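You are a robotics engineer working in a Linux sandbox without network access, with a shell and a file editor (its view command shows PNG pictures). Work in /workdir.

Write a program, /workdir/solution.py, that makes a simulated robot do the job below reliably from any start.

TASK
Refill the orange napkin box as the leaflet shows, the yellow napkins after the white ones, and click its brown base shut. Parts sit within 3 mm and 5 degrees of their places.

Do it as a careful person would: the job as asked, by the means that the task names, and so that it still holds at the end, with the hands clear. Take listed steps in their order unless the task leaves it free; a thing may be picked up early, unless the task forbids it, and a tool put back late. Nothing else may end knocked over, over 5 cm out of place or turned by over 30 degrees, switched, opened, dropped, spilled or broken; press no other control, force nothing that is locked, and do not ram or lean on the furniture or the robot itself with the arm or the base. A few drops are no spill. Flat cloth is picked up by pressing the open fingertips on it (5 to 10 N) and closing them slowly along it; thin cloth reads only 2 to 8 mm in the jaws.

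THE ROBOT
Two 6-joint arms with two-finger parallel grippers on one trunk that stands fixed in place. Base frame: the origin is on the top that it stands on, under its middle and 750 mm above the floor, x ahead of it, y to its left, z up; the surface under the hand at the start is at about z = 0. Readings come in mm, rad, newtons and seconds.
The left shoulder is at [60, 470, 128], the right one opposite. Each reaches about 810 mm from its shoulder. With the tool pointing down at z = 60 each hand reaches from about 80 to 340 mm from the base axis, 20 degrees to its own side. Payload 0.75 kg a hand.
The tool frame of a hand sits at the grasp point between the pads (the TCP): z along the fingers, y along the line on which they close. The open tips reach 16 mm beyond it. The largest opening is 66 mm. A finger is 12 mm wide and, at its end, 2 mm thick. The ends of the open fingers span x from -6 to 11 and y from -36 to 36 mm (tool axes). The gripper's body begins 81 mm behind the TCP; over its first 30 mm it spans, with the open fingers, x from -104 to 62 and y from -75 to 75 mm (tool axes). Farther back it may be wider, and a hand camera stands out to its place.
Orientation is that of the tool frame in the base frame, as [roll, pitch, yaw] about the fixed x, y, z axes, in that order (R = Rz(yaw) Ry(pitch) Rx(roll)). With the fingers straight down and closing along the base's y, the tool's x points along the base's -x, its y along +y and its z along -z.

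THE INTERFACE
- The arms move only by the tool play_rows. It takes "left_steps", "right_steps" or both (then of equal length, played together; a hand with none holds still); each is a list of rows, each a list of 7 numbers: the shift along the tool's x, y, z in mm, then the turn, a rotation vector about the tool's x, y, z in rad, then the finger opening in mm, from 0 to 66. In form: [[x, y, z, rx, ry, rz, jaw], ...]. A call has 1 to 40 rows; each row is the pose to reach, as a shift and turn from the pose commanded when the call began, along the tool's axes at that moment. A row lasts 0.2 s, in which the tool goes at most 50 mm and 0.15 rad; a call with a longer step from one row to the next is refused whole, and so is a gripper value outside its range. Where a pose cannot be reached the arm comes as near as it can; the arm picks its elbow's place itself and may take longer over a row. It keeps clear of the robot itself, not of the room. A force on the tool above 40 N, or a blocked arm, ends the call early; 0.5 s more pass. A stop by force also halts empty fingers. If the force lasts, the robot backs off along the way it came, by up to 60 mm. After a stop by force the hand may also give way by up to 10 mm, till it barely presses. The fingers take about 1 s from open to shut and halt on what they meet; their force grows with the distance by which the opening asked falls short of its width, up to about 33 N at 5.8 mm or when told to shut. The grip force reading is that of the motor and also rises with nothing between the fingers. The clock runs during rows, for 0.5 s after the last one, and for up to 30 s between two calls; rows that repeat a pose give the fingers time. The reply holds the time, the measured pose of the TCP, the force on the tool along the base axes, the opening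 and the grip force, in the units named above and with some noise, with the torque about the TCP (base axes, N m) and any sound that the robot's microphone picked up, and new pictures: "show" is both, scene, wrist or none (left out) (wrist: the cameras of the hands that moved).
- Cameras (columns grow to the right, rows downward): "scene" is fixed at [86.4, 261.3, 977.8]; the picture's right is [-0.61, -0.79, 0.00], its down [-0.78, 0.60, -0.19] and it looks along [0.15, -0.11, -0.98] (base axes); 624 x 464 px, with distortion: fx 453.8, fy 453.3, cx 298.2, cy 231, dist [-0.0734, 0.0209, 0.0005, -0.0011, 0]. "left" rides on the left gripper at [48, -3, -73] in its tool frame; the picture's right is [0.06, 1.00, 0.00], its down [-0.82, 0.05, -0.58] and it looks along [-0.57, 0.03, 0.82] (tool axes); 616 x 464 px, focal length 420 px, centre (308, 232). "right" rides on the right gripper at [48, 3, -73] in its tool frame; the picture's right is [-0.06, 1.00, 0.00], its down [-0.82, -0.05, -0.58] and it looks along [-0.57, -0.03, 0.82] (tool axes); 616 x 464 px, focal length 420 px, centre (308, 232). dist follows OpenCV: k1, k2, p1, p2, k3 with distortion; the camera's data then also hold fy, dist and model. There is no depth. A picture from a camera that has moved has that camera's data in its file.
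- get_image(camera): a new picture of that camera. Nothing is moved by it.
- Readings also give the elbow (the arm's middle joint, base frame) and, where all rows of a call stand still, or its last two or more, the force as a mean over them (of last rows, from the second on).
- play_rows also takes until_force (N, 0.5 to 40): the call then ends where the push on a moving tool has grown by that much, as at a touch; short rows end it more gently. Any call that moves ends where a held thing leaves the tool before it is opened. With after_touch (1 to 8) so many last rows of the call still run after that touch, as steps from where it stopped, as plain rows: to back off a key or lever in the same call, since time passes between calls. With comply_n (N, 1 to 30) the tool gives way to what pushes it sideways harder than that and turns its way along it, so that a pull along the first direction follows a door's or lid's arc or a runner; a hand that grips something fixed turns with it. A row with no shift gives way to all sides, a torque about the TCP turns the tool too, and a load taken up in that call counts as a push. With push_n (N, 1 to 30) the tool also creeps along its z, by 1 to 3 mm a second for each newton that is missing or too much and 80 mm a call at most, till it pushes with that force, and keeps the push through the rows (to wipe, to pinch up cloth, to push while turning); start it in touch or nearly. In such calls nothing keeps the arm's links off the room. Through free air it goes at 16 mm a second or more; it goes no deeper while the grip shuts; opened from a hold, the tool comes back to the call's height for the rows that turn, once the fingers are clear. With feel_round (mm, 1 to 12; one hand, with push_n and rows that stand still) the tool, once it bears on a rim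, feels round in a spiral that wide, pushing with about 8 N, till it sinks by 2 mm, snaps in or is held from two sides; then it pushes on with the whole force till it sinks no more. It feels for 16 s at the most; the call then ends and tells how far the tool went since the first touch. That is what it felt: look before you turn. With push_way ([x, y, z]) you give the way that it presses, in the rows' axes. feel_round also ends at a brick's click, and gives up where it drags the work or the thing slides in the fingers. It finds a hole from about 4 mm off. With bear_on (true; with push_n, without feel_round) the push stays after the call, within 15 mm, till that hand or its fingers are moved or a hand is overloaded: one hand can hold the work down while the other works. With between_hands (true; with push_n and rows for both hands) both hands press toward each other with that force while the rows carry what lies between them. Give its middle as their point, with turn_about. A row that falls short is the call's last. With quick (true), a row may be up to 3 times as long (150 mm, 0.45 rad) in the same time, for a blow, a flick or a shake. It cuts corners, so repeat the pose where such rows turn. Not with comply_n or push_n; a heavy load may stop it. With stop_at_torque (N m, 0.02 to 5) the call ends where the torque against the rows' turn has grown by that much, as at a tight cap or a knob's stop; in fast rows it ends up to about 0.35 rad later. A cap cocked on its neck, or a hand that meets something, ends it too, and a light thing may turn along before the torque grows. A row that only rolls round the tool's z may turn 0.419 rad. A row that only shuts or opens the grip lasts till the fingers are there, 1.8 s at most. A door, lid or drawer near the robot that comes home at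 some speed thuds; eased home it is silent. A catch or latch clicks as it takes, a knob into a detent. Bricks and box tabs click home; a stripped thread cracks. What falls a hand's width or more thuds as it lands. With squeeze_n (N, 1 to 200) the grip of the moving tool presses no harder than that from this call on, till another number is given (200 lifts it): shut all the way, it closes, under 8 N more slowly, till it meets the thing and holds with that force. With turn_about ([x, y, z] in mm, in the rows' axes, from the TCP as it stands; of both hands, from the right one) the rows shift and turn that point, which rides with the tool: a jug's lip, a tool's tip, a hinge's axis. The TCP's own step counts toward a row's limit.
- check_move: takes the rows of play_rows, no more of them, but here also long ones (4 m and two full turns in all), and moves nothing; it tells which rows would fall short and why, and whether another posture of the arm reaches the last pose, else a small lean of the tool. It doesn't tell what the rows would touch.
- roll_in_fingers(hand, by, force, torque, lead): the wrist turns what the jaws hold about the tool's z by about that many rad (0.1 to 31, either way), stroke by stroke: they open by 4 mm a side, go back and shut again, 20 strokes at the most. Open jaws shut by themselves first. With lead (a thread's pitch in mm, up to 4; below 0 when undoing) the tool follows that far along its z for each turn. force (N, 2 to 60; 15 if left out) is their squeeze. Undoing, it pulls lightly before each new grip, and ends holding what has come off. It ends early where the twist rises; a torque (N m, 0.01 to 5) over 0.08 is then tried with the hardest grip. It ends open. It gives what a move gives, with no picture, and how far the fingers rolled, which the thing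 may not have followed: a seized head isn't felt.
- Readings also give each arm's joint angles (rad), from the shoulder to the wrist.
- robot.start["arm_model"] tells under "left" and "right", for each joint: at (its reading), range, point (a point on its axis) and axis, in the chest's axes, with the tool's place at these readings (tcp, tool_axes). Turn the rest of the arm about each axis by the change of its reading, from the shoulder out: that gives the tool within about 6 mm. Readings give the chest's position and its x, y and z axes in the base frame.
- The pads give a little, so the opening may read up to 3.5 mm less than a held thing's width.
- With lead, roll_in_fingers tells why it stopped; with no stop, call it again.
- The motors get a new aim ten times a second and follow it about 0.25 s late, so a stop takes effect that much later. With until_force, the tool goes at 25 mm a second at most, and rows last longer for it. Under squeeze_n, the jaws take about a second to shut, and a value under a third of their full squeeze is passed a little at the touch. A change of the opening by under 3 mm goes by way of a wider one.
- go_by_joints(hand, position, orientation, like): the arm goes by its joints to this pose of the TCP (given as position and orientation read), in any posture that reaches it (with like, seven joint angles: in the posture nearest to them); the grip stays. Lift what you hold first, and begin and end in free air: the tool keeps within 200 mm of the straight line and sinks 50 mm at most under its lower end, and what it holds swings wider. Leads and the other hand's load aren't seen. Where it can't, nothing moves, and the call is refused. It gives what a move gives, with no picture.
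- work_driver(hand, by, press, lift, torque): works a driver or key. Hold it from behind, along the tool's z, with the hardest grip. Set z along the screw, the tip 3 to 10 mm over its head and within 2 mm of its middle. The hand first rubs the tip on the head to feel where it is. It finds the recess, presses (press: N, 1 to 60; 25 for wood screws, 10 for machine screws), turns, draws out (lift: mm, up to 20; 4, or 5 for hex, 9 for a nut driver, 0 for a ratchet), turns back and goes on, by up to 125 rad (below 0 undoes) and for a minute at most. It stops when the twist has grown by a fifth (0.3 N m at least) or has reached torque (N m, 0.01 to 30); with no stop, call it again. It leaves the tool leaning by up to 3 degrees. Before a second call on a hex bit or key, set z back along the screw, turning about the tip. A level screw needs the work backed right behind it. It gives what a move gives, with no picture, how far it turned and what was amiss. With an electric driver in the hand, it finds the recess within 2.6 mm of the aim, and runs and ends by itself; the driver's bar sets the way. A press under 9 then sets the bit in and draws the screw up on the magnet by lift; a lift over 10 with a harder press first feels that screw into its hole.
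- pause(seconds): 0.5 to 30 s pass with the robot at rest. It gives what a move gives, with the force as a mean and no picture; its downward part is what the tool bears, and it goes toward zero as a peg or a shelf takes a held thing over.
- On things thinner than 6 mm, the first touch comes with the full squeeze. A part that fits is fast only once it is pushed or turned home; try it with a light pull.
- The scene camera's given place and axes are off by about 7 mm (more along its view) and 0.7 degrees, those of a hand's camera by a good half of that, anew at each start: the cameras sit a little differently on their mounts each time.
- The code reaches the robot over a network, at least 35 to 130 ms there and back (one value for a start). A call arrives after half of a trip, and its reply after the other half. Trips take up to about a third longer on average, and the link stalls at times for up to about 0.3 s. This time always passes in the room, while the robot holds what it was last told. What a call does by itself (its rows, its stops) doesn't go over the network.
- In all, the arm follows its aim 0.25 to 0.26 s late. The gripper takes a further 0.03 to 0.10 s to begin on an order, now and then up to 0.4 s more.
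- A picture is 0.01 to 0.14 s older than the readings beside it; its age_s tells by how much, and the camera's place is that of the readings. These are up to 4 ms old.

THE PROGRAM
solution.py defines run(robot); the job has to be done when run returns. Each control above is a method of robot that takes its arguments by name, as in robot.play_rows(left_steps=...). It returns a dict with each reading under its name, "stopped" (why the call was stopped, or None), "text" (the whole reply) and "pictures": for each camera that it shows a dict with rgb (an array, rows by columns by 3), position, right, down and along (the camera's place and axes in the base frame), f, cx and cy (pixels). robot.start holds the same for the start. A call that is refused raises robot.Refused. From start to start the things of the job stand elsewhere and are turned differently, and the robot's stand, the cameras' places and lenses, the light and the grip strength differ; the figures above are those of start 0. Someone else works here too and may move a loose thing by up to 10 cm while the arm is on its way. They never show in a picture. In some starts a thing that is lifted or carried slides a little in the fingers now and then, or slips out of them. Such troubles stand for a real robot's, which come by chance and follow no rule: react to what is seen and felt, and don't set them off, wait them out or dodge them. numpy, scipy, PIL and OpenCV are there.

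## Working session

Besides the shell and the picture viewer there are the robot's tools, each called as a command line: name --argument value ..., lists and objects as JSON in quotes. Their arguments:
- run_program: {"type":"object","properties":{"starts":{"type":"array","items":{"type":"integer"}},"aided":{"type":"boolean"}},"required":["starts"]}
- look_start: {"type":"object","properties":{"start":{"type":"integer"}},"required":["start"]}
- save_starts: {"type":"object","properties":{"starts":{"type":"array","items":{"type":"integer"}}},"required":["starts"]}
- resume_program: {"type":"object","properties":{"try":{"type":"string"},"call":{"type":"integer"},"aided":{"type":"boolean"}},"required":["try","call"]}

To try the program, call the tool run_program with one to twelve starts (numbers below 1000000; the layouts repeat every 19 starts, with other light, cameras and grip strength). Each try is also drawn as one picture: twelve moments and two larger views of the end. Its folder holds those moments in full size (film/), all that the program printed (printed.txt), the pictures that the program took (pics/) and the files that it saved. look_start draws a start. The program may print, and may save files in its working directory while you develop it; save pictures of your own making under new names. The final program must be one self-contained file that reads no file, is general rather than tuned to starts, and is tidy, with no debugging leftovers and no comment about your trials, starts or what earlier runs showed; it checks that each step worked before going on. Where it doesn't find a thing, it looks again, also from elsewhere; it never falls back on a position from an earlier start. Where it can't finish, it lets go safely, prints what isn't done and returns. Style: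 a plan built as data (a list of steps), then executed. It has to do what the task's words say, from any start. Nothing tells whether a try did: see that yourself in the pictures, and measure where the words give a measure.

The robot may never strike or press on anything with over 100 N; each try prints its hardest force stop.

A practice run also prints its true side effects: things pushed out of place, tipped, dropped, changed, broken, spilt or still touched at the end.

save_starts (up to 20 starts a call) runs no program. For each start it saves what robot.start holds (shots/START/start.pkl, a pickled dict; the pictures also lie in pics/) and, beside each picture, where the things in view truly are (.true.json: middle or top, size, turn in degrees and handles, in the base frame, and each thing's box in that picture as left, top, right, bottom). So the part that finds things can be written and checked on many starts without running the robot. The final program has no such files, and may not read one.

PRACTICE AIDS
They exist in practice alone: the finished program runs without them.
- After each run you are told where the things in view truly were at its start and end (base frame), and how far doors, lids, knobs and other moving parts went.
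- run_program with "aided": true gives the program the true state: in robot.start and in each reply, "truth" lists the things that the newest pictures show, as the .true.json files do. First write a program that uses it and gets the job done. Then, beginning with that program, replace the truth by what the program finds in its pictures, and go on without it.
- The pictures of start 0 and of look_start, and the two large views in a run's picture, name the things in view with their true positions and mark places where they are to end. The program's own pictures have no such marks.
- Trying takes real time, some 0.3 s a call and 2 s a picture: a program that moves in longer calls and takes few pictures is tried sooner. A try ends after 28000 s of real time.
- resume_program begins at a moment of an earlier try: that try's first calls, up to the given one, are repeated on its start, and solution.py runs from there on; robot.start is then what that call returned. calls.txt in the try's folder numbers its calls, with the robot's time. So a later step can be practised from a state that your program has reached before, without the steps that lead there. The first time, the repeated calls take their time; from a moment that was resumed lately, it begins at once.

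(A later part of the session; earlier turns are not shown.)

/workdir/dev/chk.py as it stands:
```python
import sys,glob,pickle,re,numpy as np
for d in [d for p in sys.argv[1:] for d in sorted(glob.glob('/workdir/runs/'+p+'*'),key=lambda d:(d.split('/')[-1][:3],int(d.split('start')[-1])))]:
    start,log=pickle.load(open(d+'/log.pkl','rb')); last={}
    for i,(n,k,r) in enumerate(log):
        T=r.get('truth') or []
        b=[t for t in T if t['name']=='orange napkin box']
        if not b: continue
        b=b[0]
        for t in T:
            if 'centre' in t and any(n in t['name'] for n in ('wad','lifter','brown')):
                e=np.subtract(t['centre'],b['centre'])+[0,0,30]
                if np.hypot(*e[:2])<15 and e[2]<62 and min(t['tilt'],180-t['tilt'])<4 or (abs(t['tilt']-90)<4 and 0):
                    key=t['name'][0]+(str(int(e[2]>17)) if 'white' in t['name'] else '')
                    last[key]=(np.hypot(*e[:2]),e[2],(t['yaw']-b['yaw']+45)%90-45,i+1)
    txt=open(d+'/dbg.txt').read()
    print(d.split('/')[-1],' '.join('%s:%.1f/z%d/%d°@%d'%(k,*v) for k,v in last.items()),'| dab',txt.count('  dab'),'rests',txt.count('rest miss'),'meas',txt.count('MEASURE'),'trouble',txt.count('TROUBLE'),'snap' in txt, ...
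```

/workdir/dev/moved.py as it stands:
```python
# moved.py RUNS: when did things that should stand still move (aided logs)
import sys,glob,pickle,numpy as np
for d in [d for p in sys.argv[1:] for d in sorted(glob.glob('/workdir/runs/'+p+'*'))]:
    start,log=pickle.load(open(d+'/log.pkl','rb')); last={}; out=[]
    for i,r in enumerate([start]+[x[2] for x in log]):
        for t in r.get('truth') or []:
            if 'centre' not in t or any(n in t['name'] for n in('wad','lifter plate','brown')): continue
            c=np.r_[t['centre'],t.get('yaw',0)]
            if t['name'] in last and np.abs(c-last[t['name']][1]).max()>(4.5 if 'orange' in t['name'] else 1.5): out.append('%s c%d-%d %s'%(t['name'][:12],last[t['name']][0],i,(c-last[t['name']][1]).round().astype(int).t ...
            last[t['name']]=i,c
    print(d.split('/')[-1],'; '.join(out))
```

run_program --starts '[421,422,423,424,425,426,427,428,429,430,431,432]' --aided true

```text
start 421: the program ran to its end; ended at 427 s after 230 calls; force stops 0; side effects: none; picture: runs/029_start421/film.png
truly, at the start (base frame, mm): orange napkin box middle [221.0, -128.0, 30.0], turned -151.0 degrees; white napkin wad middle [310.0, 405.0, 61.0], turned -90.0 degrees; white napkin wad middle [310.0, 357.0, 61.0], turned -90.0 degrees; yellow napkin wad middle [310.0, 309.0, 61.0], turned -90.0 degrees; lifter plate middle [305.0, 192.0, 15.0], turned -179.0 degrees; brown snap base middle [310.0, 73.0, 36.0], turned -90.0 degrees; refill board middle [310.0, 215.0, 19.0], turned -90.0 degrees; napkin box leaflet middle [534.0, 53.0, 133.0], turned -92.0 degrees; full napkin box middle [350.0, -290.0, 35.0], turned -82.0 degrees; napkin box base middle [484.0, 462.0, 7.0], turned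 -103.0 degrees; full napkin box base middle [350.0, -290.0, 7.0], turned -82.0 degrees; napkin box middle [632.0, 404.0, 30.0], turned -109.0 degrees; salt shaker middle [570.0, -250.0, 44.0], turned -90.0 degrees; pepper shaker middle [580.0, -320.0, 44.0], turned -90.0 degrees
truly, at the end (base frame, mm): orange napkin box middle [225.0, -128.0, 30.0], turned -152.0 degrees; lifter plate middle [224.0, -127.0, 51.0], turned 118.0 degrees; brown snap base middle [225.0, -128.0, 58.0], turned -62.0 degrees; standing paper napkin middle [349.0, -290.0, 90.0], its own corners [[348.0, -258.0, 40.0], [353.0, -322.0, 40.0], [355.0, -332.0, 138.0], [342.0, -248.0, 138.0]], 8% lying open; full napkin box middle [350.0, -290.0, 35.0], turned -82.0 degrees; open paper napkin middle [340.0, -530.0, 1.0], its own corners [[243.0, -418.0, 0.0], [228.0, -627.0, 0.0], [437.0, -642.0, 0.0], [452.0, -433.0, 0.0]], 100% lying open; boxed napkin stack middle [350.0, -290.0, 22.0]; full napkin box base middle [350.0, -290.0, 7.0], turned -82.0 degrees; refill board middle [310.0, 215.0, 19.0], turned -90.0 degrees; napkin box base middle [484.0, 462.0, 7.0], turned -103.0 degrees; napkin wrapper middle [288.0, 688.0, 19.0]; napkin stack middle [285.0, 696.0, 17.0]; sponge middle [560.0, -460.0, 16.0]; pepper shaker middle [580.0, -320.0, 44.0], turned -90.0 degrees; spray bottle middle [590.0, -610.0, 135.0], turned 110.0 degrees; salt shaker middle [570.0, -250.0, 44.0], turned -90.0 degrees
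The box is refilled and its base is shut.

start 422: the program ran to its end; ended at 362 s after 195 calls; force stops 0; side effects: none; picture: runs/029_start422/film.png
truly, at the start (base frame, mm): orange napkin box middle [264.0, -95.0, 30.0], turned -75.0 degrees; white napkin wad middle [249.0, 439.0, 61.0], turned -90.0 degrees; white napkin wad middle [250.0, 391.0, 61.0], turned -90.0 degrees; yellow napkin wad middle [252.0, 343.0, 61.0], turned -90.0 degrees; lifter plate middle [305.0, 248.0, 15.0], turned -47.0 degrees; brown snap base middle [261.0, 107.0, 36.0], turned -88.0 degrees; spray bottle trigger middle [553.0, -644.0, 225.0], turned to -0.0 degrees (shut 0.0, open 20.0); spray bottle middle [540.0, -610.0, 135.0], turned 110.0 degrees; standing paper napkin middle [299.0, -290.0, 90.0], its own corners [[298.0, -258.0, 40.0], [303.0, -322.0, 40.0], [305.0, -332.0, 138.0], [292.0, -248.0, 138.0]], 8% lying open; sponge middle [510.0, -460.0, 16.0]; open paper napkin middle [290.0, -530.0, 1.0], its own corners [[193.0, -418.0, 0.0], [178.0, -627.0, 0.0], [387.0, -642.0, 0.0], [402.0, -433.0, 0.0]], 100% lying open; napkin box base middle [449.0, 432.0, 7.0], turned -111.0 degrees; refill board middle [255.0, 249.0, 19.0], turned -88.0 degrees; full napkin box middle [300.0, -290.0, 35.0], turned -82.0 degrees; pepper shaker middle [530.0, -320.0, 44.0], turned -90.0 degrees; boxed napkin stack middle [300.0, -290.0, 22.0]
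truly, at the end (base frame, mm): orange napkin box middle [267.0, -96.0, 30.0], turned -74.0 degrees; lifter plate middle [268.0, -95.0, 51.0], turned -164.0 degrees; brown snap base middle [267.0, -96.0, 58.0], turned -74.0 degrees; standing paper napkin middle [299.0, -290.0, 90.0], its own corners [[298.0, -258.0, 40.0], [303.0, -322.0, 40.0], [305.0, -332.0, 138.0], [292.0, -248.0, 138.0]], 8% lying open; full napkin box middle [300.0, -290.0, 35.0], turned -82.0 degrees; boxed napkin stack middle [300.0, -290.0, 22.0]; open paper napkin middle [290.0, -530.0, 1.0], its own corners [[193.0, -418.0, 0.0], [178.0, -627.0, 0.0], [387.0, -642.0, 0.0], [402.0, -433.0, 0.0]], 100% lying open; full napkin box base middle [300.0, -290.0, 7.0], turned -82.0 degrees; refill board middle [255.0, 249.0, 19.0], turned -88.0 degrees; napkin box base middle [449.0, 432.0, 7.0], turned -111.0 degrees; napkin wrapper middle [238.0, 688.0, 19.0]; napkin stack middle [235.0, 696.0, 17.0]; sponge middle [510.0, -460.0, 16.0]; spray bottle trigger middle [553.0, -644.0, 225.0], turned to -0.0 degrees (shut 0.0, open 20.0); pepper shaker middle [530.0, -320.0, 44.0], turned -90.0 degrees; spray bottle middle [540.0, -610.0, 135.0], turned 110.0 degrees
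truly, parts that move: spray bottle trigger turns from 0 (shut) to 20 (open) degrees: -0 at the start, -0 to -0 on the way, -0 at the end
The box is refilled and its base is shut.

start 423: the program ran to its end; ended at 144 s after 97 calls; force stops 0; side effects: none; picture: runs/029_start423/film.png
truly, at the start (base frame, mm): orange napkin box middle [261.0, -56.0, 30.0], turned -142.0 degrees; white napkin wad middle [252.0, 491.0, 61.0], turned -88.0 degrees; white napkin wad middle [253.0, 443.0, 61.0], turned -88.0 degrees; yellow napkin wad middle [256.0, 395.0, 61.0], turned -88.0 degrees; lifter plate middle [288.0, 303.0, 15.0], turned -53.0 degrees; brown snap base middle [268.0, 159.0, 36.0], turned -87.0 degrees; spray bottle trigger middle [553.0, -594.0, 225.0], turned to -0.0 degrees (shut 0.0, open 20.0); spray bottle middle [540.0, -560.0, 135.0], turned 110.0 degrees; sponge middle [510.0, -410.0, 16.0]; open paper napkin middle [290.0, -480.0, 1.0], its own corners [[193.0, -368.0, 0.0], [178.0, -577.0, 0.0], [387.0, -592.0, 0.0], [402.0, -383.0, 0.0]], 100% lying open; napkin box base middle [452.0, 464.0, 7.0], turned -84.0 degrees; refill board middle [261.0, 301.0, 19.0], turned -87.0 degrees; standing paper napkin middle [299.0, -240.0, 90.0], its own corners [[298.0, -208.0, 40.0], [303.0, -272.0, 40.0], [305.0, -282.0, 138.0], [292.0, -198.0, 138.0]], 8% lying open; pepper shaker middle [530.0, -270.0, 44.0], turned -90.0 degrees; full napkin box middle [300.0, -240.0, 35.0], turned -82.0 degrees; napkin box leaflet middle [485.0, 121.0, 133.0], turned -90.0 degrees
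truly, at the end (base frame, mm): orange napkin box middle [261.0, -56.0, 30.0], turned -142.0 degrees; white napkin wad middle [252.0, 491.0, 61.0], turned -88.0 degrees; white napkin wad middle [263.0, -54.0, 9.0], turned -142.0 degrees; yellow napkin wad middle [256.0, 395.0, 61.0], turned -88.0 degrees; lifter plate middle [288.0, 303.0, 15.0], turned -53.0 degrees; brown snap base middle [268.0, 159.0, 36.0], turned -87.0 degrees; standing paper napkin middle [299.0, -240.0, 90.0], its own corners [[298.0, -208.0, 40.0], [303.0, -272.0, 40.0], [305.0, -282.0, 138.0], [292.0, -198.0, 138.0]], 8% lying open; full napkin box middle [300.0, -240.0, 35.0], turned -82.0 degrees; boxed napkin stack middle [300.0, -240.0, 22.0]; full napkin box base middle [300.0, -240.0, 7.0], turned -82.0 degrees; refill board middle [261.0, 301.0, 19.0], turned -87.0 degrees; salt shaker middle [520.0, -200.0, 44.0], turned -90.0 degrees; pepper shaker middle [530.0, -270.0, 44.0], turned -90.0 degrees; open paper napkin middle [290.0, -480.0, 1.0], its own corners [[193.0, -368.0, 0.0], [178.0, -577.0, 0.0], [387.0, -592.0, 0.0], [402.0, -383.0, 0.0]], 100% lying open; napkin box base middle [452.0, 464.0, 7.0], turned -84.0 degrees; napkin box leaflet middle [485.0, 121.0, 133.0], turned -90.0 degrees
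truly, parts that move: spray bottle trigger turns from 0 (shut) to 20 (open) degrees: -0 at the start, -0 to -0 on the way, -0 at the end
lay the second white wad in the box: no white wad stands in the rack
lay the second white wad in the box: no white wad stands in the rack
lay the second white wad in the box: no white wad stands in the rack
lay the second white wad in the box: no white wad stands in the rack
Not done: lay the second white wad in the box; lay the yellow wad in the box; lay the lifter plate on the wads; set the brown base on the box; click the base shut; move the hands clear

start 424: the program ran to its end; ended at 372 s after 199 calls; force stops 0; side effects: none; picture: runs/029_start424/film.png
truly, at the start (base frame, mm): orange napkin box middle [270.0, -95.0, 30.0], turned 35.0 degrees; white napkin wad middle [334.0, 432.0, 61.0], turned -97.0 degrees; white napkin wad middle [329.0, 384.0, 61.0], turned -97.0 degrees; yellow napkin wad middle [324.0, 336.0, 61.0], turned -97.0 degrees; lifter plate middle [344.0, 216.0, 15.0], turned 10.0 degrees; brown snap base middle [301.0, 102.0, 36.0], turned -96.0 degrees; napkin box base middle [501.0, 403.0, 7.0], turned -84.0 degrees; refill board middle [315.0, 243.0, 19.0], turned -96.0 degrees; napkin box leaflet middle [530.0, 44.0, 133.0], turned -93.0 degrees; standing paper napkin middle [349.0, -290.0, 90.0], its own corners [[348.0, -258.0, 40.0], [353.0, -322.0, 40.0], [355.0, -332.0, 138.0], [342.0, -248.0, 138.0]], 8% lying open; napkin box middle [660.0, 396.0, 30.0], turned -90.0 degrees; full napkin box middle [350.0, -290.0, 35.0], turned -82.0 degrees; boxed napkin stack middle [350.0, -290.0, 22.0]; full napkin box base middle [350.0, -290.0, 7.0], turned -82.0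 degrees; salt shaker middle [570.0, -250.0, 44.0], turned -90.0 degrees; napkin wrapper middle [288.0, 688.0, 19.0]
truly, at the end (base frame, mm): orange napkin box middle [272.0, -95.0, 30.0], turned 36.0 degrees; lifter plate middle [273.0, -96.0, 51.0], turned -54.0 degrees; brown snap base middle [272.0, -95.0, 58.0], turned -54.0 degrees; standing paper napkin middle [349.0, -290.0, 90.0], its own corners [[348.0, -258.0, 40.0], [353.0, -322.0, 40.0], [355.0, -332.0, 138.0], [342.0, -248.0, 138.0]], 8% lying open; full napkin box middle [350.0, -290.0, 35.0], turned -82.0 degrees; open paper napkin middle [340.0, -530.0, 1.0], its own corners [[243.0, -418.0, 0.0], [228.0, -627.0, 0.0], [437.0, -642.0, 0.0], [452.0, -433.0, 0.0]], 100% lying open; boxed napkin stack middle [350.0, -290.0, 22.0]; full napkin box base middle [350.0, -290.0, 7.0], turned -82.0 degrees; refill board middle [315.0, 243.0, 19.0], turned -96.0 degrees; napkin wrapper middle [288.0, 688.0, 19.0]; napkin box base middle [501.0, 403.0, 7.0], turned -84.0 degrees; sponge middle [560.0, -460.0, 16.0]; pepper shaker middle [580.0, -320.0, 44.0], turned -90.0 degrees; spray bottle middle [590.0, -610.0, 135.0], turned 110.0 degrees; salt shaker middle [570.0, -250.0, 44.0], turned -90.0 degrees
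The box is refilled and its base is shut.

start 425: the program ran to its end; ended at 337 s after 186 calls; force stops 0; side effects: none; picture: runs/029_start425/film.png
truly, at the start (base frame, mm): orange napkin box middle [260.0, -104.0, 30.0], turned 80.0 degrees; white napkin wad middle [262.0, 437.0, 61.0], turned -88.0 degrees; white napkin wad middle [264.0, 389.0, 61.0], turned -89.0 degrees; yellow napkin wad middle [266.0, 341.0, 61.0], turned -89.0 degrees; lifter plate middle [293.0, 250.0, 15.0], turned -123.0 degrees; brown snap base middle [276.0, 106.0, 36.0], turned -88.0 degrees; spray bottle trigger middle [553.0, -644.0, 225.0], turned to -0.0 degrees (shut 0.0, open 20.0); spray bottle middle [540.0, -610.0, 135.0], turned 110.0 degrees; standing paper napkin middle [299.0, -290.0, 90.0], its own corners [[298.0, -258.0, 40.0], [303.0, -322.0, 40.0], [305.0, -332.0, 138.0], [292.0, -248.0, 138.0]], 8% lying open; refill board middle [270.0, 248.0, 19.0], turned -88.0 degrees; sponge middle [510.0, -460.0, 16.0]; open paper napkin middle [290.0, -530.0, 1.0], its own corners [[193.0, -418.0, 0.0], [178.0, -627.0, 0.0], [387.0, -642.0, 0.0], [402.0, -433.0, 0.0]], 100% lying open; napkin box base middle [448.0, 342.0, 7.0], turned -82.0 degrees; full napkin box middle [300.0, -290.0, 35.0], turned -82.0 degrees; pepper shaker middle [530.0, -320.0, 44.0], turned -90.0 degrees; boxed napkin stack middle [300.0, -290.0, 22.0]
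truly, at the end (base frame, mm): orange napkin box middle [263.0, -104.0, 30.0], turned 81.0 degrees; lifter plate middle [264.0, -103.0, 51.0], turned -99.0 degrees; brown snap base middle [263.0, -104.0, 58.0], turned -99.0 degrees; standing paper napkin middle [299.0, -290.0, 90.0], its own corners [[298.0, -258.0, 40.0], [303.0, -322.0, 40.0], [305.0, -332.0, 138.0], [292.0, -248.0, 138.0]], 8% lying open; full napkin box middle [300.0, -290.0, 35.0], turned -82.0 degrees; boxed napkin stack middle [300.0, -290.0, 22.0]; open paper napkin middle [290.0, -530.0, 1.0], its own corners [[193.0, -418.0, 0.0], [178.0, -627.0, 0.0], [387.0, -642.0, 0.0], [402.0, -433.0, 0.0]], 100% lying open; full napkin box base middle [300.0, -290.0, 7.0], turned -82.0 degrees; refill board middle [270.0, 248.0, 19.0], turned -88.0 degrees; napkin box base middle [448.0, 342.0, 7.0], turned -82.0 degrees; napkin wrapper middle [238.0, 688.0, 19.0]; napkin stack middle [235.0, 696.0, 17.0]; sponge middle [510.0, -460.0, 16.0]; pepper shaker middle [530.0, -320.0, 44.0], turned -90.0 degrees; spray bottle trigger middle [553.0, -644.0, 225.0], turned to -0.0 degrees (shut 0.0, open 20.0); spray bottle middle [540.0, -610.0, 135.0], turned 110.0 degrees
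truly, parts that move: spray bottle trigger turns from 0 (shut) to 20 (open) degrees: -0 at the start, -0 to -0 on the way, -0 at the end
The box is refilled and its base is shut.

start 426: the program ran to its end; ended at 377 s after 207 calls; force stops 0; side effects: none; picture: runs/029_start426/film.png
truly, at the start (base frame, mm): orange napkin box middle [227.0, -100.0, 30.0], turned 85.0 degrees; white napkin wad middle [242.0, 412.0, 61.0], turned -85.0 degrees; white napkin wad middle [246.0, 364.0, 61.0], turned -85.0 degrees; yellow napkin wad middle [250.0, 317.0, 61.0], turned -85.0 degrees; lifter plate middle [259.0, 196.0, 15.0], turned 74.0 degrees; brown snap base middle [270.0, 81.0, 36.0], turned -85.0 degrees; napkin box leaflet middle [481.0, 82.0, 133.0], turned -97.0 degrees; refill board middle [258.0, 223.0, 19.0], turned -85.0 degrees; standing paper napkin middle [299.0, -290.0, 90.0], its own corners [[298.0, -258.0, 40.0], [303.0, -322.0, 40.0], [305.0, -332.0, 138.0], [292.0, -248.0, 138.0]], 8% lying open; full napkin box middle [300.0, -290.0, 35.0], turned -82.0 degrees; napkin box base middle [446.0, 456.0, 7.0], turned -98.0 degrees; full napkin box base middle [300.0, -290.0, 7.0], turned -82.0 degrees; salt shaker middle [520.0, -250.0, 44.0], turned -90.0 degrees; napkin box middle [597.0, 408.0, 30.0], turned -105.0 degrees; pepper shaker middle [530.0, -320.0, 44.0], turned -90.0 degrees
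truly, at the end (base frame, mm): orange napkin box middle [228.0, -104.0, 30.0], turned 89.0 degrees; lifter plate middle [226.0, -103.0, 51.0], turned 88.0 degrees; brown snap base middle [228.0, -104.0, 58.0], turned -91.0 degrees; standing paper napkin middle [299.0, -290.0, 90.0], its own corners [[298.0, -258.0, 40.0], [303.0, -322.0, 40.0], [305.0, -332.0, 138.0], [292.0, -248.0, 138.0]], 8% lying open; full napkin box middle [300.0, -290.0, 35.0], turned -82.0 degrees; boxed napkin stack middle [300.0, -290.0, 22.0]; open paper napkin middle [290.0, -530.0, 1.0], its own corners [[193.0, -418.0, 0.0], [178.0, -627.0, 0.0], [387.0, -642.0, 0.0], [402.0, -433.0, 0.0]], 100% lying open; full napkin box base middle [300.0, -290.0, 7.0], turned -82.0 degrees; napkin box base middle [446.0, 456.0, 7.0], turned -98.0 degrees; refill board middle [258.0, 223.0, 19.0], turned -85.0 degrees; napkin wrapper middle [238.0, 688.0, 19.0]; napkin stack middle [235.0, 696.0, 17.0]; sponge middle [510.0, -460.0, 16.0]; pepper shaker middle [530.0, -320.0, 44.0], turned -90.0 degrees; spray bottle middle [540.0, -610.0, 135.0], turned 110.0 degrees; salt shaker middle [520.0, -250.0, 44.0], turned -90.0 degrees
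The box is refilled and its base is shut.

start 427: the program ran to its end; ended at 359 s after 197 calls; force stops 0; side effects: none; picture: runs/029_start427/film.png
truly, at the start (base frame, mm): orange napkin box middle [211.0, -47.0, 30.0], turned 10.0 degrees; white napkin wad middle [338.0, 472.0, 61.0], turned -96.0 degrees; white napkin wad middle [331.0, 424.0, 61.0], turned -96.0 degrees; yellow napkin wad middle [323.0, 377.0, 61.0], turned -96.0 degrees; lifter plate middle [234.0, 272.0, 15.0], turned 178.0 degrees; brown snap base middle [285.0, 144.0, 36.0], turned -99.0 degrees; open paper napkin middle [340.0, -480.0, 1.0], its own corners [[243.0, -368.0, 0.0], [228.0, -577.0, 0.0], [437.0, -592.0, 0.0], [452.0, -383.0, 0.0]], 100% lying open; spray bottle middle [590.0, -560.0, 135.0], turned 110.0 degrees; spray bottle trigger middle [603.0, -594.0, 225.0], turned to -0.0 degrees (shut 0.0, open 20.0); sponge middle [560.0, -410.0, 16.0]; standing paper napkin middle [349.0, -240.0, 90.0], its own corners [[348.0, -208.0, 40.0], [353.0, -272.0, 40.0], [355.0, -282.0, 138.0], [342.0, -198.0, 138.0]], 8% lying open; full napkin box middle [350.0, -240.0, 35.0], turned -82.0 degrees; boxed napkin stack middle [350.0, -240.0, 22.0]; napkin box base middle [496.0, 462.0, 7.0], turned -91.0 degrees; full napkin box base middle [350.0, -240.0, 7.0], turned -82.0 degrees; refill board middle [308.0, 284.0, 19.0], turned -99.0 degrees
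truly, at the end (base frame, mm): orange napkin box middle [213.0, -47.0, 30.0], turned 9.0 degrees; lifter plate middle [213.0, -48.0, 51.0], turned 99.0 degrees; brown snap base middle [213.0, -47.0, 58.0], turned -81.0 degrees; standing paper napkin middle [349.0, -240.0, 90.0], its own corners [[348.0, -208.0, 40.0], [353.0, -272.0, 40.0], [355.0, -282.0, 138.0], [342.0, -198.0, 138.0]], 8% lying open; open paper napkin middle [340.0, -480.0, 1.0], its own corners [[243.0, -368.0, 0.0], [228.0, -577.0, 0.0], [437.0, -592.0, 0.0], [452.0, -383.0, 0.0]], 100% lying open; refill board middle [308.0, 284.0, 19.0], turned -99.0 degrees; full napkin box middle [350.0, -240.0, 35.0], turned -82.0 degrees; boxed napkin stack middle [350.0, -240.0, 22.0]; full napkin box base middle [350.0, -240.0, 7.0], turned -82.0 degrees; napkin box base middle [496.0, 462.0, 7.0], turned -91.0 degrees; napkin wrapper middle [288.0, 738.0, 19.0]; napkin stack middle [285.0, 746.0, 17.0]; spray bottle trigger middle [603.0, -594.0, 225.0], turned to -0.0 degrees (shut 0.0, open 20.0); sponge middle [560.0, -410.0, 16.0]; spray bottle middle [590.0, -560.0, 135.0], turned 110.0 degrees; pepper shaker middle [580.0, -270.0, 44.0], turned -90.0 degrees
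truly, parts that move: spray bottle trigger turns from 0 (shut) to 20 (open) degrees: -0 at the start, -0 to -0 on the way, -0 at the end
The box is refilled and its base is shut.

start 428: the program ran to its end; ended at 348 s after 197 calls; force stops 0; side effects: none; picture: runs/029_start428/film.png
truly, at the start (base frame, mm): orange napkin box middle [236.0, -81.0, 30.0], turned 66.0 degrees; white napkin wad middle [249.0, 429.0, 61.0], turned -85.0 degrees; white napkin wad middle [252.0, 381.0, 61.0], turned -85.0 degrees; yellow napkin wad middle [255.0, 333.0, 61.0], turned -85.0 degrees; lifter plate middle [217.0, 239.0, 15.0], turned 102.0 degrees; brown snap base middle [267.0, 97.0, 36.0], turned -87.0 degrees; spray bottle middle [540.0, -610.0, 135.0], turned 110.0 degrees; standing paper napkin middle [299.0, -290.0, 90.0], its own corners [[298.0, -258.0, 40.0], [303.0, -322.0, 40.0], [305.0, -332.0, 138.0], [292.0, -248.0, 138.0]], 8% lying open; sponge middle [510.0, -460.0, 16.0]; napkin box base middle [442.0, 426.0, 7.0], turned -87.0 degrees; open paper napkin middle [290.0, -530.0, 1.0], its own corners [[193.0, -418.0, 0.0], [178.0, -627.0, 0.0], [387.0, -642.0, 0.0], [402.0, -433.0, 0.0]], 100% lying open; refill board middle [260.0, 239.0, 19.0], turned -87.0 degrees; full napkin box middle [300.0, -290.0, 35.0], turned -82.0 degrees; pepper shaker middle [530.0, -320.0, 44.0], turned -90.0 degrees; full napkin box base middle [300.0, -290.0, 7.0], turned -82.0 degrees; salt shaker middle [520.0, -250.0, 44.0], turned -90.0 degrees
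truly, at the end (base frame, mm): orange napkin box middle [235.0, -84.0, 30.0], turned 66.0 degrees; lifter plate middle [236.0, -82.0, 51.0], turned 156.0 degrees; brown snap base middle [235.0, -84.0, 58.0], turned -114.0 degrees; standing paper napkin middle [299.0, -290.0, 90.0], its own corners [[298.0, -258.0, 40.0], [303.0, -322.0, 40.0], [305.0, -332.0, 138.0], [292.0, -248.0, 138.0]], 8% lying open; full napkin box middle [300.0, -290.0, 35.0], turned -82.0 degrees; open paper napkin middle [290.0, -530.0, 1.0], its own corners [[193.0, -418.0, 0.0], [178.0, -627.0, 0.0], [387.0, -642.0, 0.0], [402.0, -433.0, 0.0]], 100% lying open; boxed napkin stack middle [300.0, -290.0, 22.0]; full napkin box base middle [300.0, -290.0, 7.0], turned -82.0 degrees; refill board middle [260.0, 239.0, 19.0], turned -87.0 degrees; napkin box base middle [442.0, 426.0, 7.0], turned -87.0 degrees; napkin wrapper middle [238.0, 688.0, 19.0]; napkin stack middle [235.0, 696.0, 17.0]; sponge middle [510.0, -460.0, 16.0]; pepper shaker middle [530.0, -320.0, 44.0], turned -90.0 degrees; spray bottle middle [540.0, -610.0, 135.0], turned 110.0 degrees; salt shaker middle [520.0, -250.0, 44.0], turned -90.0 degrees
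The box is refilled and its base is shut.

start 429: the program ran to its end; ended at 446 s after 245 calls; force stops 0; side effects: none; picture: runs/029_start429/film.png
truly, at the start (base frame, mm): orange napkin box middle [175.0, -116.0, 30.0], turned -84.0 degrees; white napkin wad middle [249.0, 435.0, 61.0], turned -83.0 degrees; white napkin wad middle [253.0, 387.0, 61.0], turned -83.0 degrees; yellow napkin wad middle [257.0, 339.0, 61.0], turned -83.0 degrees; lifter plate middle [193.0, 239.0, 15.0], turned 128.0 degrees; brown snap base middle [275.0, 104.0, 36.0], turned -86.0 degrees; spray bottle trigger middle [553.0, -644.0, 225.0], turned to -0.0 degrees (shut 0.0, open 20.0); spray bottle middle [540.0, -610.0, 135.0], turned 110.0 degrees; standing paper napkin middle [299.0, -290.0, 90.0], its own corners [[298.0, -258.0, 40.0], [303.0, -322.0, 40.0], [305.0, -332.0, 138.0], [292.0, -248.0, 138.0]], 8% lying open; sponge middle [510.0, -460.0, 16.0]; open paper napkin middle [290.0, -530.0, 1.0], its own corners [[193.0, -418.0, 0.0], [178.0, -627.0, 0.0], [387.0, -642.0, 0.0], [402.0, -433.0, 0.0]], 100% lying open; full napkin box middle [300.0, -290.0, 35.0], turned -82.0 degrees; pepper shaker middle [530.0, -320.0, 44.0], turned -90.0 degrees; napkin box base middle [452.0, 376.0, 7.0], turned -86.0 degrees; refill board middle [264.0, 246.0, 19.0], turned -86.0 degrees; boxed napkin stack middle [300.0, -290.0, 22.0]
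truly, at the end (base frame, mm): orange napkin box middle [176.0, -113.0, 30.0], turned -84.0 degrees; lifter plate middle [175.0, -112.0, 51.0], turned -174.0 degrees; brown snap base middle [176.0, -113.0, 58.0], turned -84.0 degrees; standing paper napkin middle [299.0, -290.0, 90.0], its own corners [[298.0, -258.0, 40.0], [303.0, -322.0, 40.0], [305.0, -332.0, 138.0], [292.0, -248.0, 138.0]], 8% lying open; full napkin box middle [300.0, -290.0, 35.0], turned -82.0 degrees; open paper napkin middle [290.0, -530.0, 1.0], its own corners [[193.0, -418.0, 0.0], [178.0, -627.0, 0.0], [387.0, -642.0, 0.0], [402.0, -433.0, 0.0]], 100% lying open; boxed napkin stack middle [300.0, -290.0, 22.0]; full napkin box base middle [300.0, -290.0, 7.0], turned -82.0 degrees; refill board middle [262.0, 233.0, 19.0], turned -85.0 degrees; napkin box base middle [452.0, 376.0, 7.0], turned -86.0 degrees; napkin wrapper middle [238.0, 688.0, 19.0]; napkin stack middle [235.0, 696.0, 17.0]; sponge middle [510.0, -460.0, 16.0]; spray bottle trigger middle [553.0, -644.0, 225.0], turned to -0.0 degrees (shut 0.0, open 20.0); pepper shaker middle [530.0, -320.0, 44.0], turned -90.0 degrees; spray bottle middle [540.0, -610.0, 135.0], turned 110.0 degrees
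truly, parts that move: spray bottle trigger turns from 0 (shut) to 20 (open) degrees: -0 at the start, -0 to -0 on the way, -0 at the end
set the brown base on the box: the left arm was stopped: stopped (left hand): the held thing left the tool; the commanded pose is now the measured one
The box is refilled and its base is shut.

start 430: the program ran to its end; ended at 333 s after 188 calls; force stops 0; side effects: none; picture: runs/029_start430/film.png
truly, at the start (base frame, mm): orange napkin box middle [229.0, -112.0, 30.0], turned 59.0 degrees; white napkin wad middle [289.0, 416.0, 61.0], turned -93.0 degrees; white napkin wad middle [285.0, 368.0, 61.0], turned -93.0 degrees; yellow napkin wad middle [280.0, 320.0, 61.0], turned -93.0 degrees; lifter plate middle [213.0, 227.0, 15.0], turned 144.0 degrees; brown snap base middle [259.0, 85.0, 36.0], turned -95.0 degrees; sponge middle [510.0, -460.0, 16.0]; spray bottle middle [540.0, -610.0, 135.0], turned 110.0 degrees; standing paper napkin middle [299.0, -290.0, 90.0], its own corners [[298.0, -258.0, 40.0], [303.0, -322.0, 40.0], [305.0, -332.0, 138.0], [292.0, -248.0, 138.0]], 8% lying open; spray bottle trigger middle [553.0, -644.0, 225.0], turned to -0.0 degrees (shut 0.0, open 20.0); open paper napkin middle [290.0, -530.0, 1.0], its own corners [[193.0, -418.0, 0.0], [178.0, -627.0, 0.0], [387.0, -642.0, 0.0], [402.0, -433.0, 0.0]], 100% lying open; full napkin box middle [300.0, -290.0, 35.0], turned -82.0 degrees; pepper shaker middle [530.0, -320.0, 44.0], turned -90.0 degrees; boxed napkin stack middle [300.0, -290.0, 22.0]; full napkin box base middle [300.0, -290.0, 7.0], turned -82.0 degrees; refill board middle [272.0, 226.0, 19.0], turned -95.0 degrees
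truly, at the end (base frame, mm): orange napkin box middle [230.0, -112.0, 30.0], turned 59.0 degrees; yellow napkin wad middle [230.0, -111.0, 37.0], turned -121.0 degrees; lifter plate middle [312.0, -14.0, 13.0], turned 166.0 degrees; brown snap base middle [259.0, 85.0, 36.0], turned -95.0 degrees; standing paper napkin middle [299.0, -290.0, 90.0], its own corners [[298.0, -258.0, 40.0], [303.0, -322.0, 40.0], [305.0, -332.0, 138.0], [292.0, -248.0, 138.0]], 8% lying open; full napkin box middle [300.0, -290.0, 35.0], turned -82.0 degrees; boxed napkin stack middle [300.0, -290.0, 22.0]; open paper napkin middle [290.0, -530.0, 1.0], its own corners [[193.0, -418.0, 0.0], [178.0, -627.0, 0.0], [387.0, -642.0, 0.0], [402.0, -433.0, 0.0]], 100% lying open; full napkin box base middle [300.0, -290.0, 7.0], turned -82.0 degrees; napkin box base middle [452.0, 424.0, 7.0], turned -91.0 degrees; refill board middle [272.0, 226.0, 19.0], turned -95.0 degrees; napkin wrapper middle [238.0, 688.0, 19.0]; napkin stack middle [235.0, 696.0, 17.0]; sponge middle [510.0, -460.0, 16.0]; pepper shaker middle [530.0, -320.0, 44.0], turned -90.0 degrees; spray bottle trigger middle [553.0, -644.0, 225.0], turned to -0.0 degrees (shut 0.0, open 20.0)
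truly, parts that move: spray bottle trigger turns from 0 (shut) to 20 (open) degrees: -0 at the start, -0 to -0 on the way, -0 at the end
lay the lifter plate on the wads: the left arm was stopped: stopped (left hand): the held thing left the tool; the commanded pose is now the measured one
lay the lifter plate on the wads: the left arm cannot get there
lay the lifter plate on the wads: the left arm cannot get there
lay the lifter plate on the wads: the left arm cannot get there
Not done: lay the lifter plate on the wads; set the brown base on the box; click the base shut; move the hands clear

start 431: the program ran to its end; ended at 374 s after 201 calls; force stops 0; side effects: none; picture: runs/029_start431/film.png
truly, at the start (base frame, mm): orange napkin box middle [258.0, -107.0, 30.0], turned -35.0 degrees; white napkin wad middle [244.0, 415.0, 61.0], turned -83.0 degrees; white napkin wad middle [248.0, 367.0, 61.0], turned -83.0 degrees; yellow napkin wad middle [252.0, 319.0, 61.0], turned -83.0 degrees; lifter plate middle [202.0, 192.0, 15.0], turned -66.0 degrees; brown snap base middle [270.0, 84.0, 36.0], turned -85.0 degrees; refill board middle [259.0, 225.0, 19.0], turned -85.0 degrees; napkin box leaflet middle [514.0, 29.0, 133.0], turned -95.0 degrees; napkin box base middle [446.0, 399.0, 7.0], turned -92.0 degrees; standing paper napkin middle [299.0, -290.0, 90.0], its own corners [[298.0, -258.0, 40.0], [303.0, -322.0, 40.0], [305.0, -332.0, 138.0], [292.0, -248.0, 138.0]], 8% lying open; full napkin box middle [300.0, -290.0, 35.0], turned -82.0 degrees; full napkin box base middle [300.0, -290.0, 7.0], turned -82.0 degrees; napkin box middle [602.0, 369.0, 30.0], turned -98.0 degrees; salt shaker middle [520.0, -250.0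, 44.0], turned -90.0 degrees; pepper shaker middle [530.0, -320.0, 44.0], turned -90.0 degrees
truly, at the end (base frame, mm): orange napkin box middle [259.0, -109.0, 30.0], turned -35.0 degrees; lifter plate middle [258.0, -109.0, 51.0], turned -35.0 degrees; brown snap base middle [259.0, -109.0, 58.0], turned -125.0 degrees; standing paper napkin middle [299.0, -290.0, 90.0], its own corners [[298.0, -258.0, 40.0], [303.0, -322.0, 40.0], [305.0, -332.0, 138.0], [292.0, -248.0, 138.0]], 8% lying open; full napkin box middle [300.0, -290.0, 35.0], turned -82.0 degrees; open paper napkin middle [290.0, -530.0, 1.0], its own corners [[193.0, -418.0, 0.0], [178.0, -627.0, 0.0], [387.0, -642.0, 0.0], [402.0, -433.0, 0.0]], 100% lying open; boxed napkin stack middle [300.0, -290.0, 22.0]; full napkin box base middle [300.0, -290.0, 7.0], turned -82.0 degrees; napkin box base middle [446.0, 399.0, 7.0], turned -92.0 degrees; refill board middle [259.0, 225.0, 19.0], turned -85.0 degrees; napkin wrapper middle [238.0, 688.0, 19.0]; napkin stack middle [235.0, 696.0, 17.0]; sponge middle [510.0, -460.0, 16.0]; pepper shaker middle [530.0, -320.0, 44.0], turned -90.0 degrees; spray bottle middle [540.0, -610.0, 135.0], turned 110.0 degrees; salt shaker middle [520.0, -250.0, 44.0], turned -90.0 degrees
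The box is refilled and its base is shut.

start 432: the program ran to its end; ended at 417 s after 232 calls; force stops 0; side effects: none; picture: runs/029_start432/film.png
truly, at the start (base frame, mm): orange napkin box middle [339.0, -72.0, 30.0], turned 67.0 degrees; white napkin wad middle [317.0, 455.0, 61.0], turned -90.0 degrees; white napkin wad middle [318.0, 407.0, 61.0], turned -90.0 degrees; yellow napkin wad middle [318.0, 359.0, 61.0], turned -90.0 degrees; lifter plate middle [341.0, 245.0, 15.0], turned 143.0 degrees; brown snap base middle [321.0, 123.0, 36.0], turned -89.0 degrees; standing paper napkin middle [349.0, -240.0, 90.0], its own corners [[348.0, -208.0, 40.0], [353.0, -272.0, 40.0], [355.0, -282.0, 138.0], [342.0, -198.0, 138.0]], 8% lying open; refill board middle [320.0, 265.0, 19.0], turned -89.0 degrees; full napkin box middle [350.0, -240.0, 35.0], turned -82.0 degrees; napkin box leaflet middle [537.0, 100.0, 133.0], turned -89.0 degrees; full napkin box base middle [350.0, -240.0, 7.0], turned -82.0 degrees; napkin box base middle [489.0, 540.0, 7.0], turned -110.0 degrees; salt shaker middle [570.0, -200.0, 44.0], turned -90.0 degrees; napkin box middle [627.0, 463.0, 30.0], turned -117.0 degrees; pepper shaker middle [580.0, -270.0, 44.0], turned -90.0 degrees
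truly, at the end (base frame, mm): orange napkin box middle [342.0, -75.0, 30.0], turned 69.0 degrees; lifter plate middle [341.0, -73.0, 51.0], turned 159.0 degrees; brown snap base middle [342.0, -75.0, 58.0], turned -111.0 degrees; standing paper napkin middle [349.0, -240.0, 90.0], its own corners [[348.0, -208.0, 40.0], [353.0, -272.0, 40.0], [355.0, -282.0, 138.0], [342.0, -198.0, 138.0]], 8% lying open; open paper napkin middle [340.0, -480.0, 1.0], its own corners [[243.0, -368.0, 0.0], [228.0, -577.0, 0.0], [437.0, -592.0, 0.0], [452.0, -383.0, 0.0]], 100% lying open; full napkin box middle [350.0, -240.0, 35.0], turned -82.0 degrees; refill board middle [320.0, 265.0, 19.0], turned -89.0 degrees; boxed napkin stack middle [350.0, -240.0, 22.0]; full napkin box base middle [350.0, -240.0, 7.0], turned -82.0 degrees; napkin box base middle [489.0, 540.0, 7.0], turned -110.0 degrees; napkin wrapper middle [288.0, 738.0, 19.0]; sponge middle [560.0, -410.0, 16.0]; napkin stack middle [285.0, 746.0, 17.0]; spray bottle middle [590.0, -560.0, 135.0], turned 110.0 degrees; pepper shaker middle [580.0, -270.0, 44.0], turned -90.0 degrees
lay the lifter plate on the wads: the left arm was stopped: stopped in row 13 (left hand): the held thing left the tool; the commanded pose is now the measured one
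The box is refilled and its base is shut.
```

```bash
cd /workdir && python3 dev/chk.py 029; python3 dev/moved.py 029; grep -nE "rack|STEP|TROUBLE" runs/029_start423/dbg.txt | cut -c1-160; ls runs/029_start423/fit* | tail -22 | tr '\n' ' '
```

```text
029_start421 w0:1.4/z9/0°@229 w1:2.2/z23/0°@229 y:2.2/z37/0°@229 l:1.4/z51/0°@229 b:0.0/z58/0°@229 | dab 2 rests 8 meas 10 trouble 0 True False
029_start422 w0:2.0/z9/0°@195 w1:1.4/z23/0°@195 y:1.4/z37/0°@195 l:1.4/z51/0°@195 b:0.0/z58/0°@195 | dab 2 rests 7 meas 8 trouble 0 True False
029_start423 w0:2.8/z9/0°@97 | dab 0 rests 1 meas 1 trouble 4 False False
029_start424 w0:2.0/z9/0°@198 w1:2.0/z23/0°@198 y:1.4/z37/0°@198 l:1.4/z51/0°@198 b:0.0/z58/0°@198 | dab 1 rests 7 meas 8 trouble 0 True False
029_start425 w0:1.0/z9/0°@186 w1:1.4/z23/0°@186 y:1.0/z37/-1°@186 l:1.4/z51/0°@186 b:0.0/z58/0°@186 | dab 2 rests 4 meas 8 trouble 0 True False
029_start426 w0:2.2/z9/-1°@207 w1:2.2/z23/-1°@207 y:2.0/z37/0°@207 l:2.2/z51/-1°@207 b:0.0/z58/0°@207 | dab 1 rests 8 meas 9 trouble 0 True False
029_start427 w0:3.6/z9/0°@197 w1:3.0/z23/0°@197 y:1.0/z37/0°@197 l:1.0/z51/0°@197 b:0.0/z58/0°@197 | dab 3 rests 5 meas 9 trouble 0 True False
029_start428 w0:1.0/z9/0°@197 w1:1.0/z23/0°@197 y:1.0/z37/-1°@197 l:2.2/z51/0°@197 b:0.0/z58/0°@197 | dab 2 rests 7 meas 8 trouble 0 True False
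029_start429 w0:1.0/z9/0°@189 w1:1.0/z23/1°@189 y:2.2/z37/0°@211 l:1.4/z51/0°@245 b:0.0/z58/0°@245 | dab 2 rests 6 meas 10 trouble 1 True False
029_start430 w0:2.2/z9/0°@173 w1:2.2/z23/0°@158 y:1.0/z37/0°@188 | dab 2 rests 3 meas 8 trouble 4 False False
029_start431 w0:1.0/z9/1°@201 w1:2.8/z23/0°@201 y:1.4/z37/0°@201 l:1.0/z51/0°@201 b:0.0/z58/0°@201 | dab 2 rests 5 meas 8 trouble 0 True False
029_start432 w0:1.0/z9/0°@232 w1:0.0/z23/-1°@232 y:2.0/z37/0°@232 l:2.2/z51/0°@232 b:0.0/z58/0°@232 | dab 2 rests 6 meas 10 trouble 1 True False
029_start421 
029_start422 
029_start423 
029_start424 
029_start425 
029_start426 
029_start427 
029_start428 
029_start429 refill board c203-204 [-1, -13, 0, 1]
029_start430 
029_start431 
029_start432 
3:[0] STEP find the orange box and the refill board
15:[8] STEP lay the first white wad in the box
19:[11] rack 0.49 39.44 [286.9  -3.3  60.2]
49:[36] STEP lay the second white wad in the box
53:[41] rack 0.2 16.7 [334.4  -3.2  60.9]
57:[44] rack 0.22 11.74 [336.2  -4.   61.5]
61:[47] rack 0.23 18.52 [331.   -4.   60.8]
62:[47] TROUBLE no white wad stands in the rack
72:[54] STEP lay the second white wad in the box
76:[57] rack 0.21 16.97 [334.5  -3.5  60.9]
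80:[60] rack 0.26 13.78 [336.1  -3.4  60.9]
84:[63] rack 0.22 17.71 [330.5  -3.7  60.9]
85:[63] TROUBLE no white wad stands in the rack
95:[70] STEP lay the second white wad in the box
99:[73] rack 0.16 17.11 [221.7  -7.9  61.9]
103:[76] rack 0.28 14.35 [336.4  -3.9  60.5]
107:[79] rack 0.19 15.46 [330.1  -3.5  62.2]
108:[79] TROUBLE no white wad stands in the rack
118:[86] STEP lay the second white wad in the box
122:[89] rack 0.18 14.4 [333.9  -2.9  61.5]
126:[92] rack 0.26 13.21 [338.3  -3.8  60.2]
130:[95] rack 0.2 16.23 [330.1  -3.4  62.3]
131:[95] TROUBLE no white wad stands in the rack
runs/029_start423/fit_008_c014.jpg runs/029_start423/fit_009_c017.jpg runs/029_start423/fit_010_c025.jpg runs/029_start423/fit_011_c027.jpg runs/029_start423/fit_012_c029.jpg runs/029_start423/fit_013_c031.jpg runs/029_start423/fit_014_c036.jpg runs/029_start423/fit_015_c041.jpg runs/029_start423/fit_016_c044.jpg runs/029_start423/fit_017_c047.jpg runs/029_start423/fit_018_c054.jpg runs/029_start423/fit_019_c057.jpg runs/029_start423/fit_020_c060.jpg runs/029_start423/fit_021_c063.jpg runs/029_start423/fit_022_c070.jpg runs/029_start423/fit_023_c073.jpg runs/029_start423/fit_024_c076.jpg runs/029_start423/fit_025_c079.jpg runs/029_start423/fit_026_c086.jpg runs/029_start423/fit_027_c089.jpg runs/029_start423/fit_028_c092.jpg runs/029_start423/fit_029_c095.jpg 
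```

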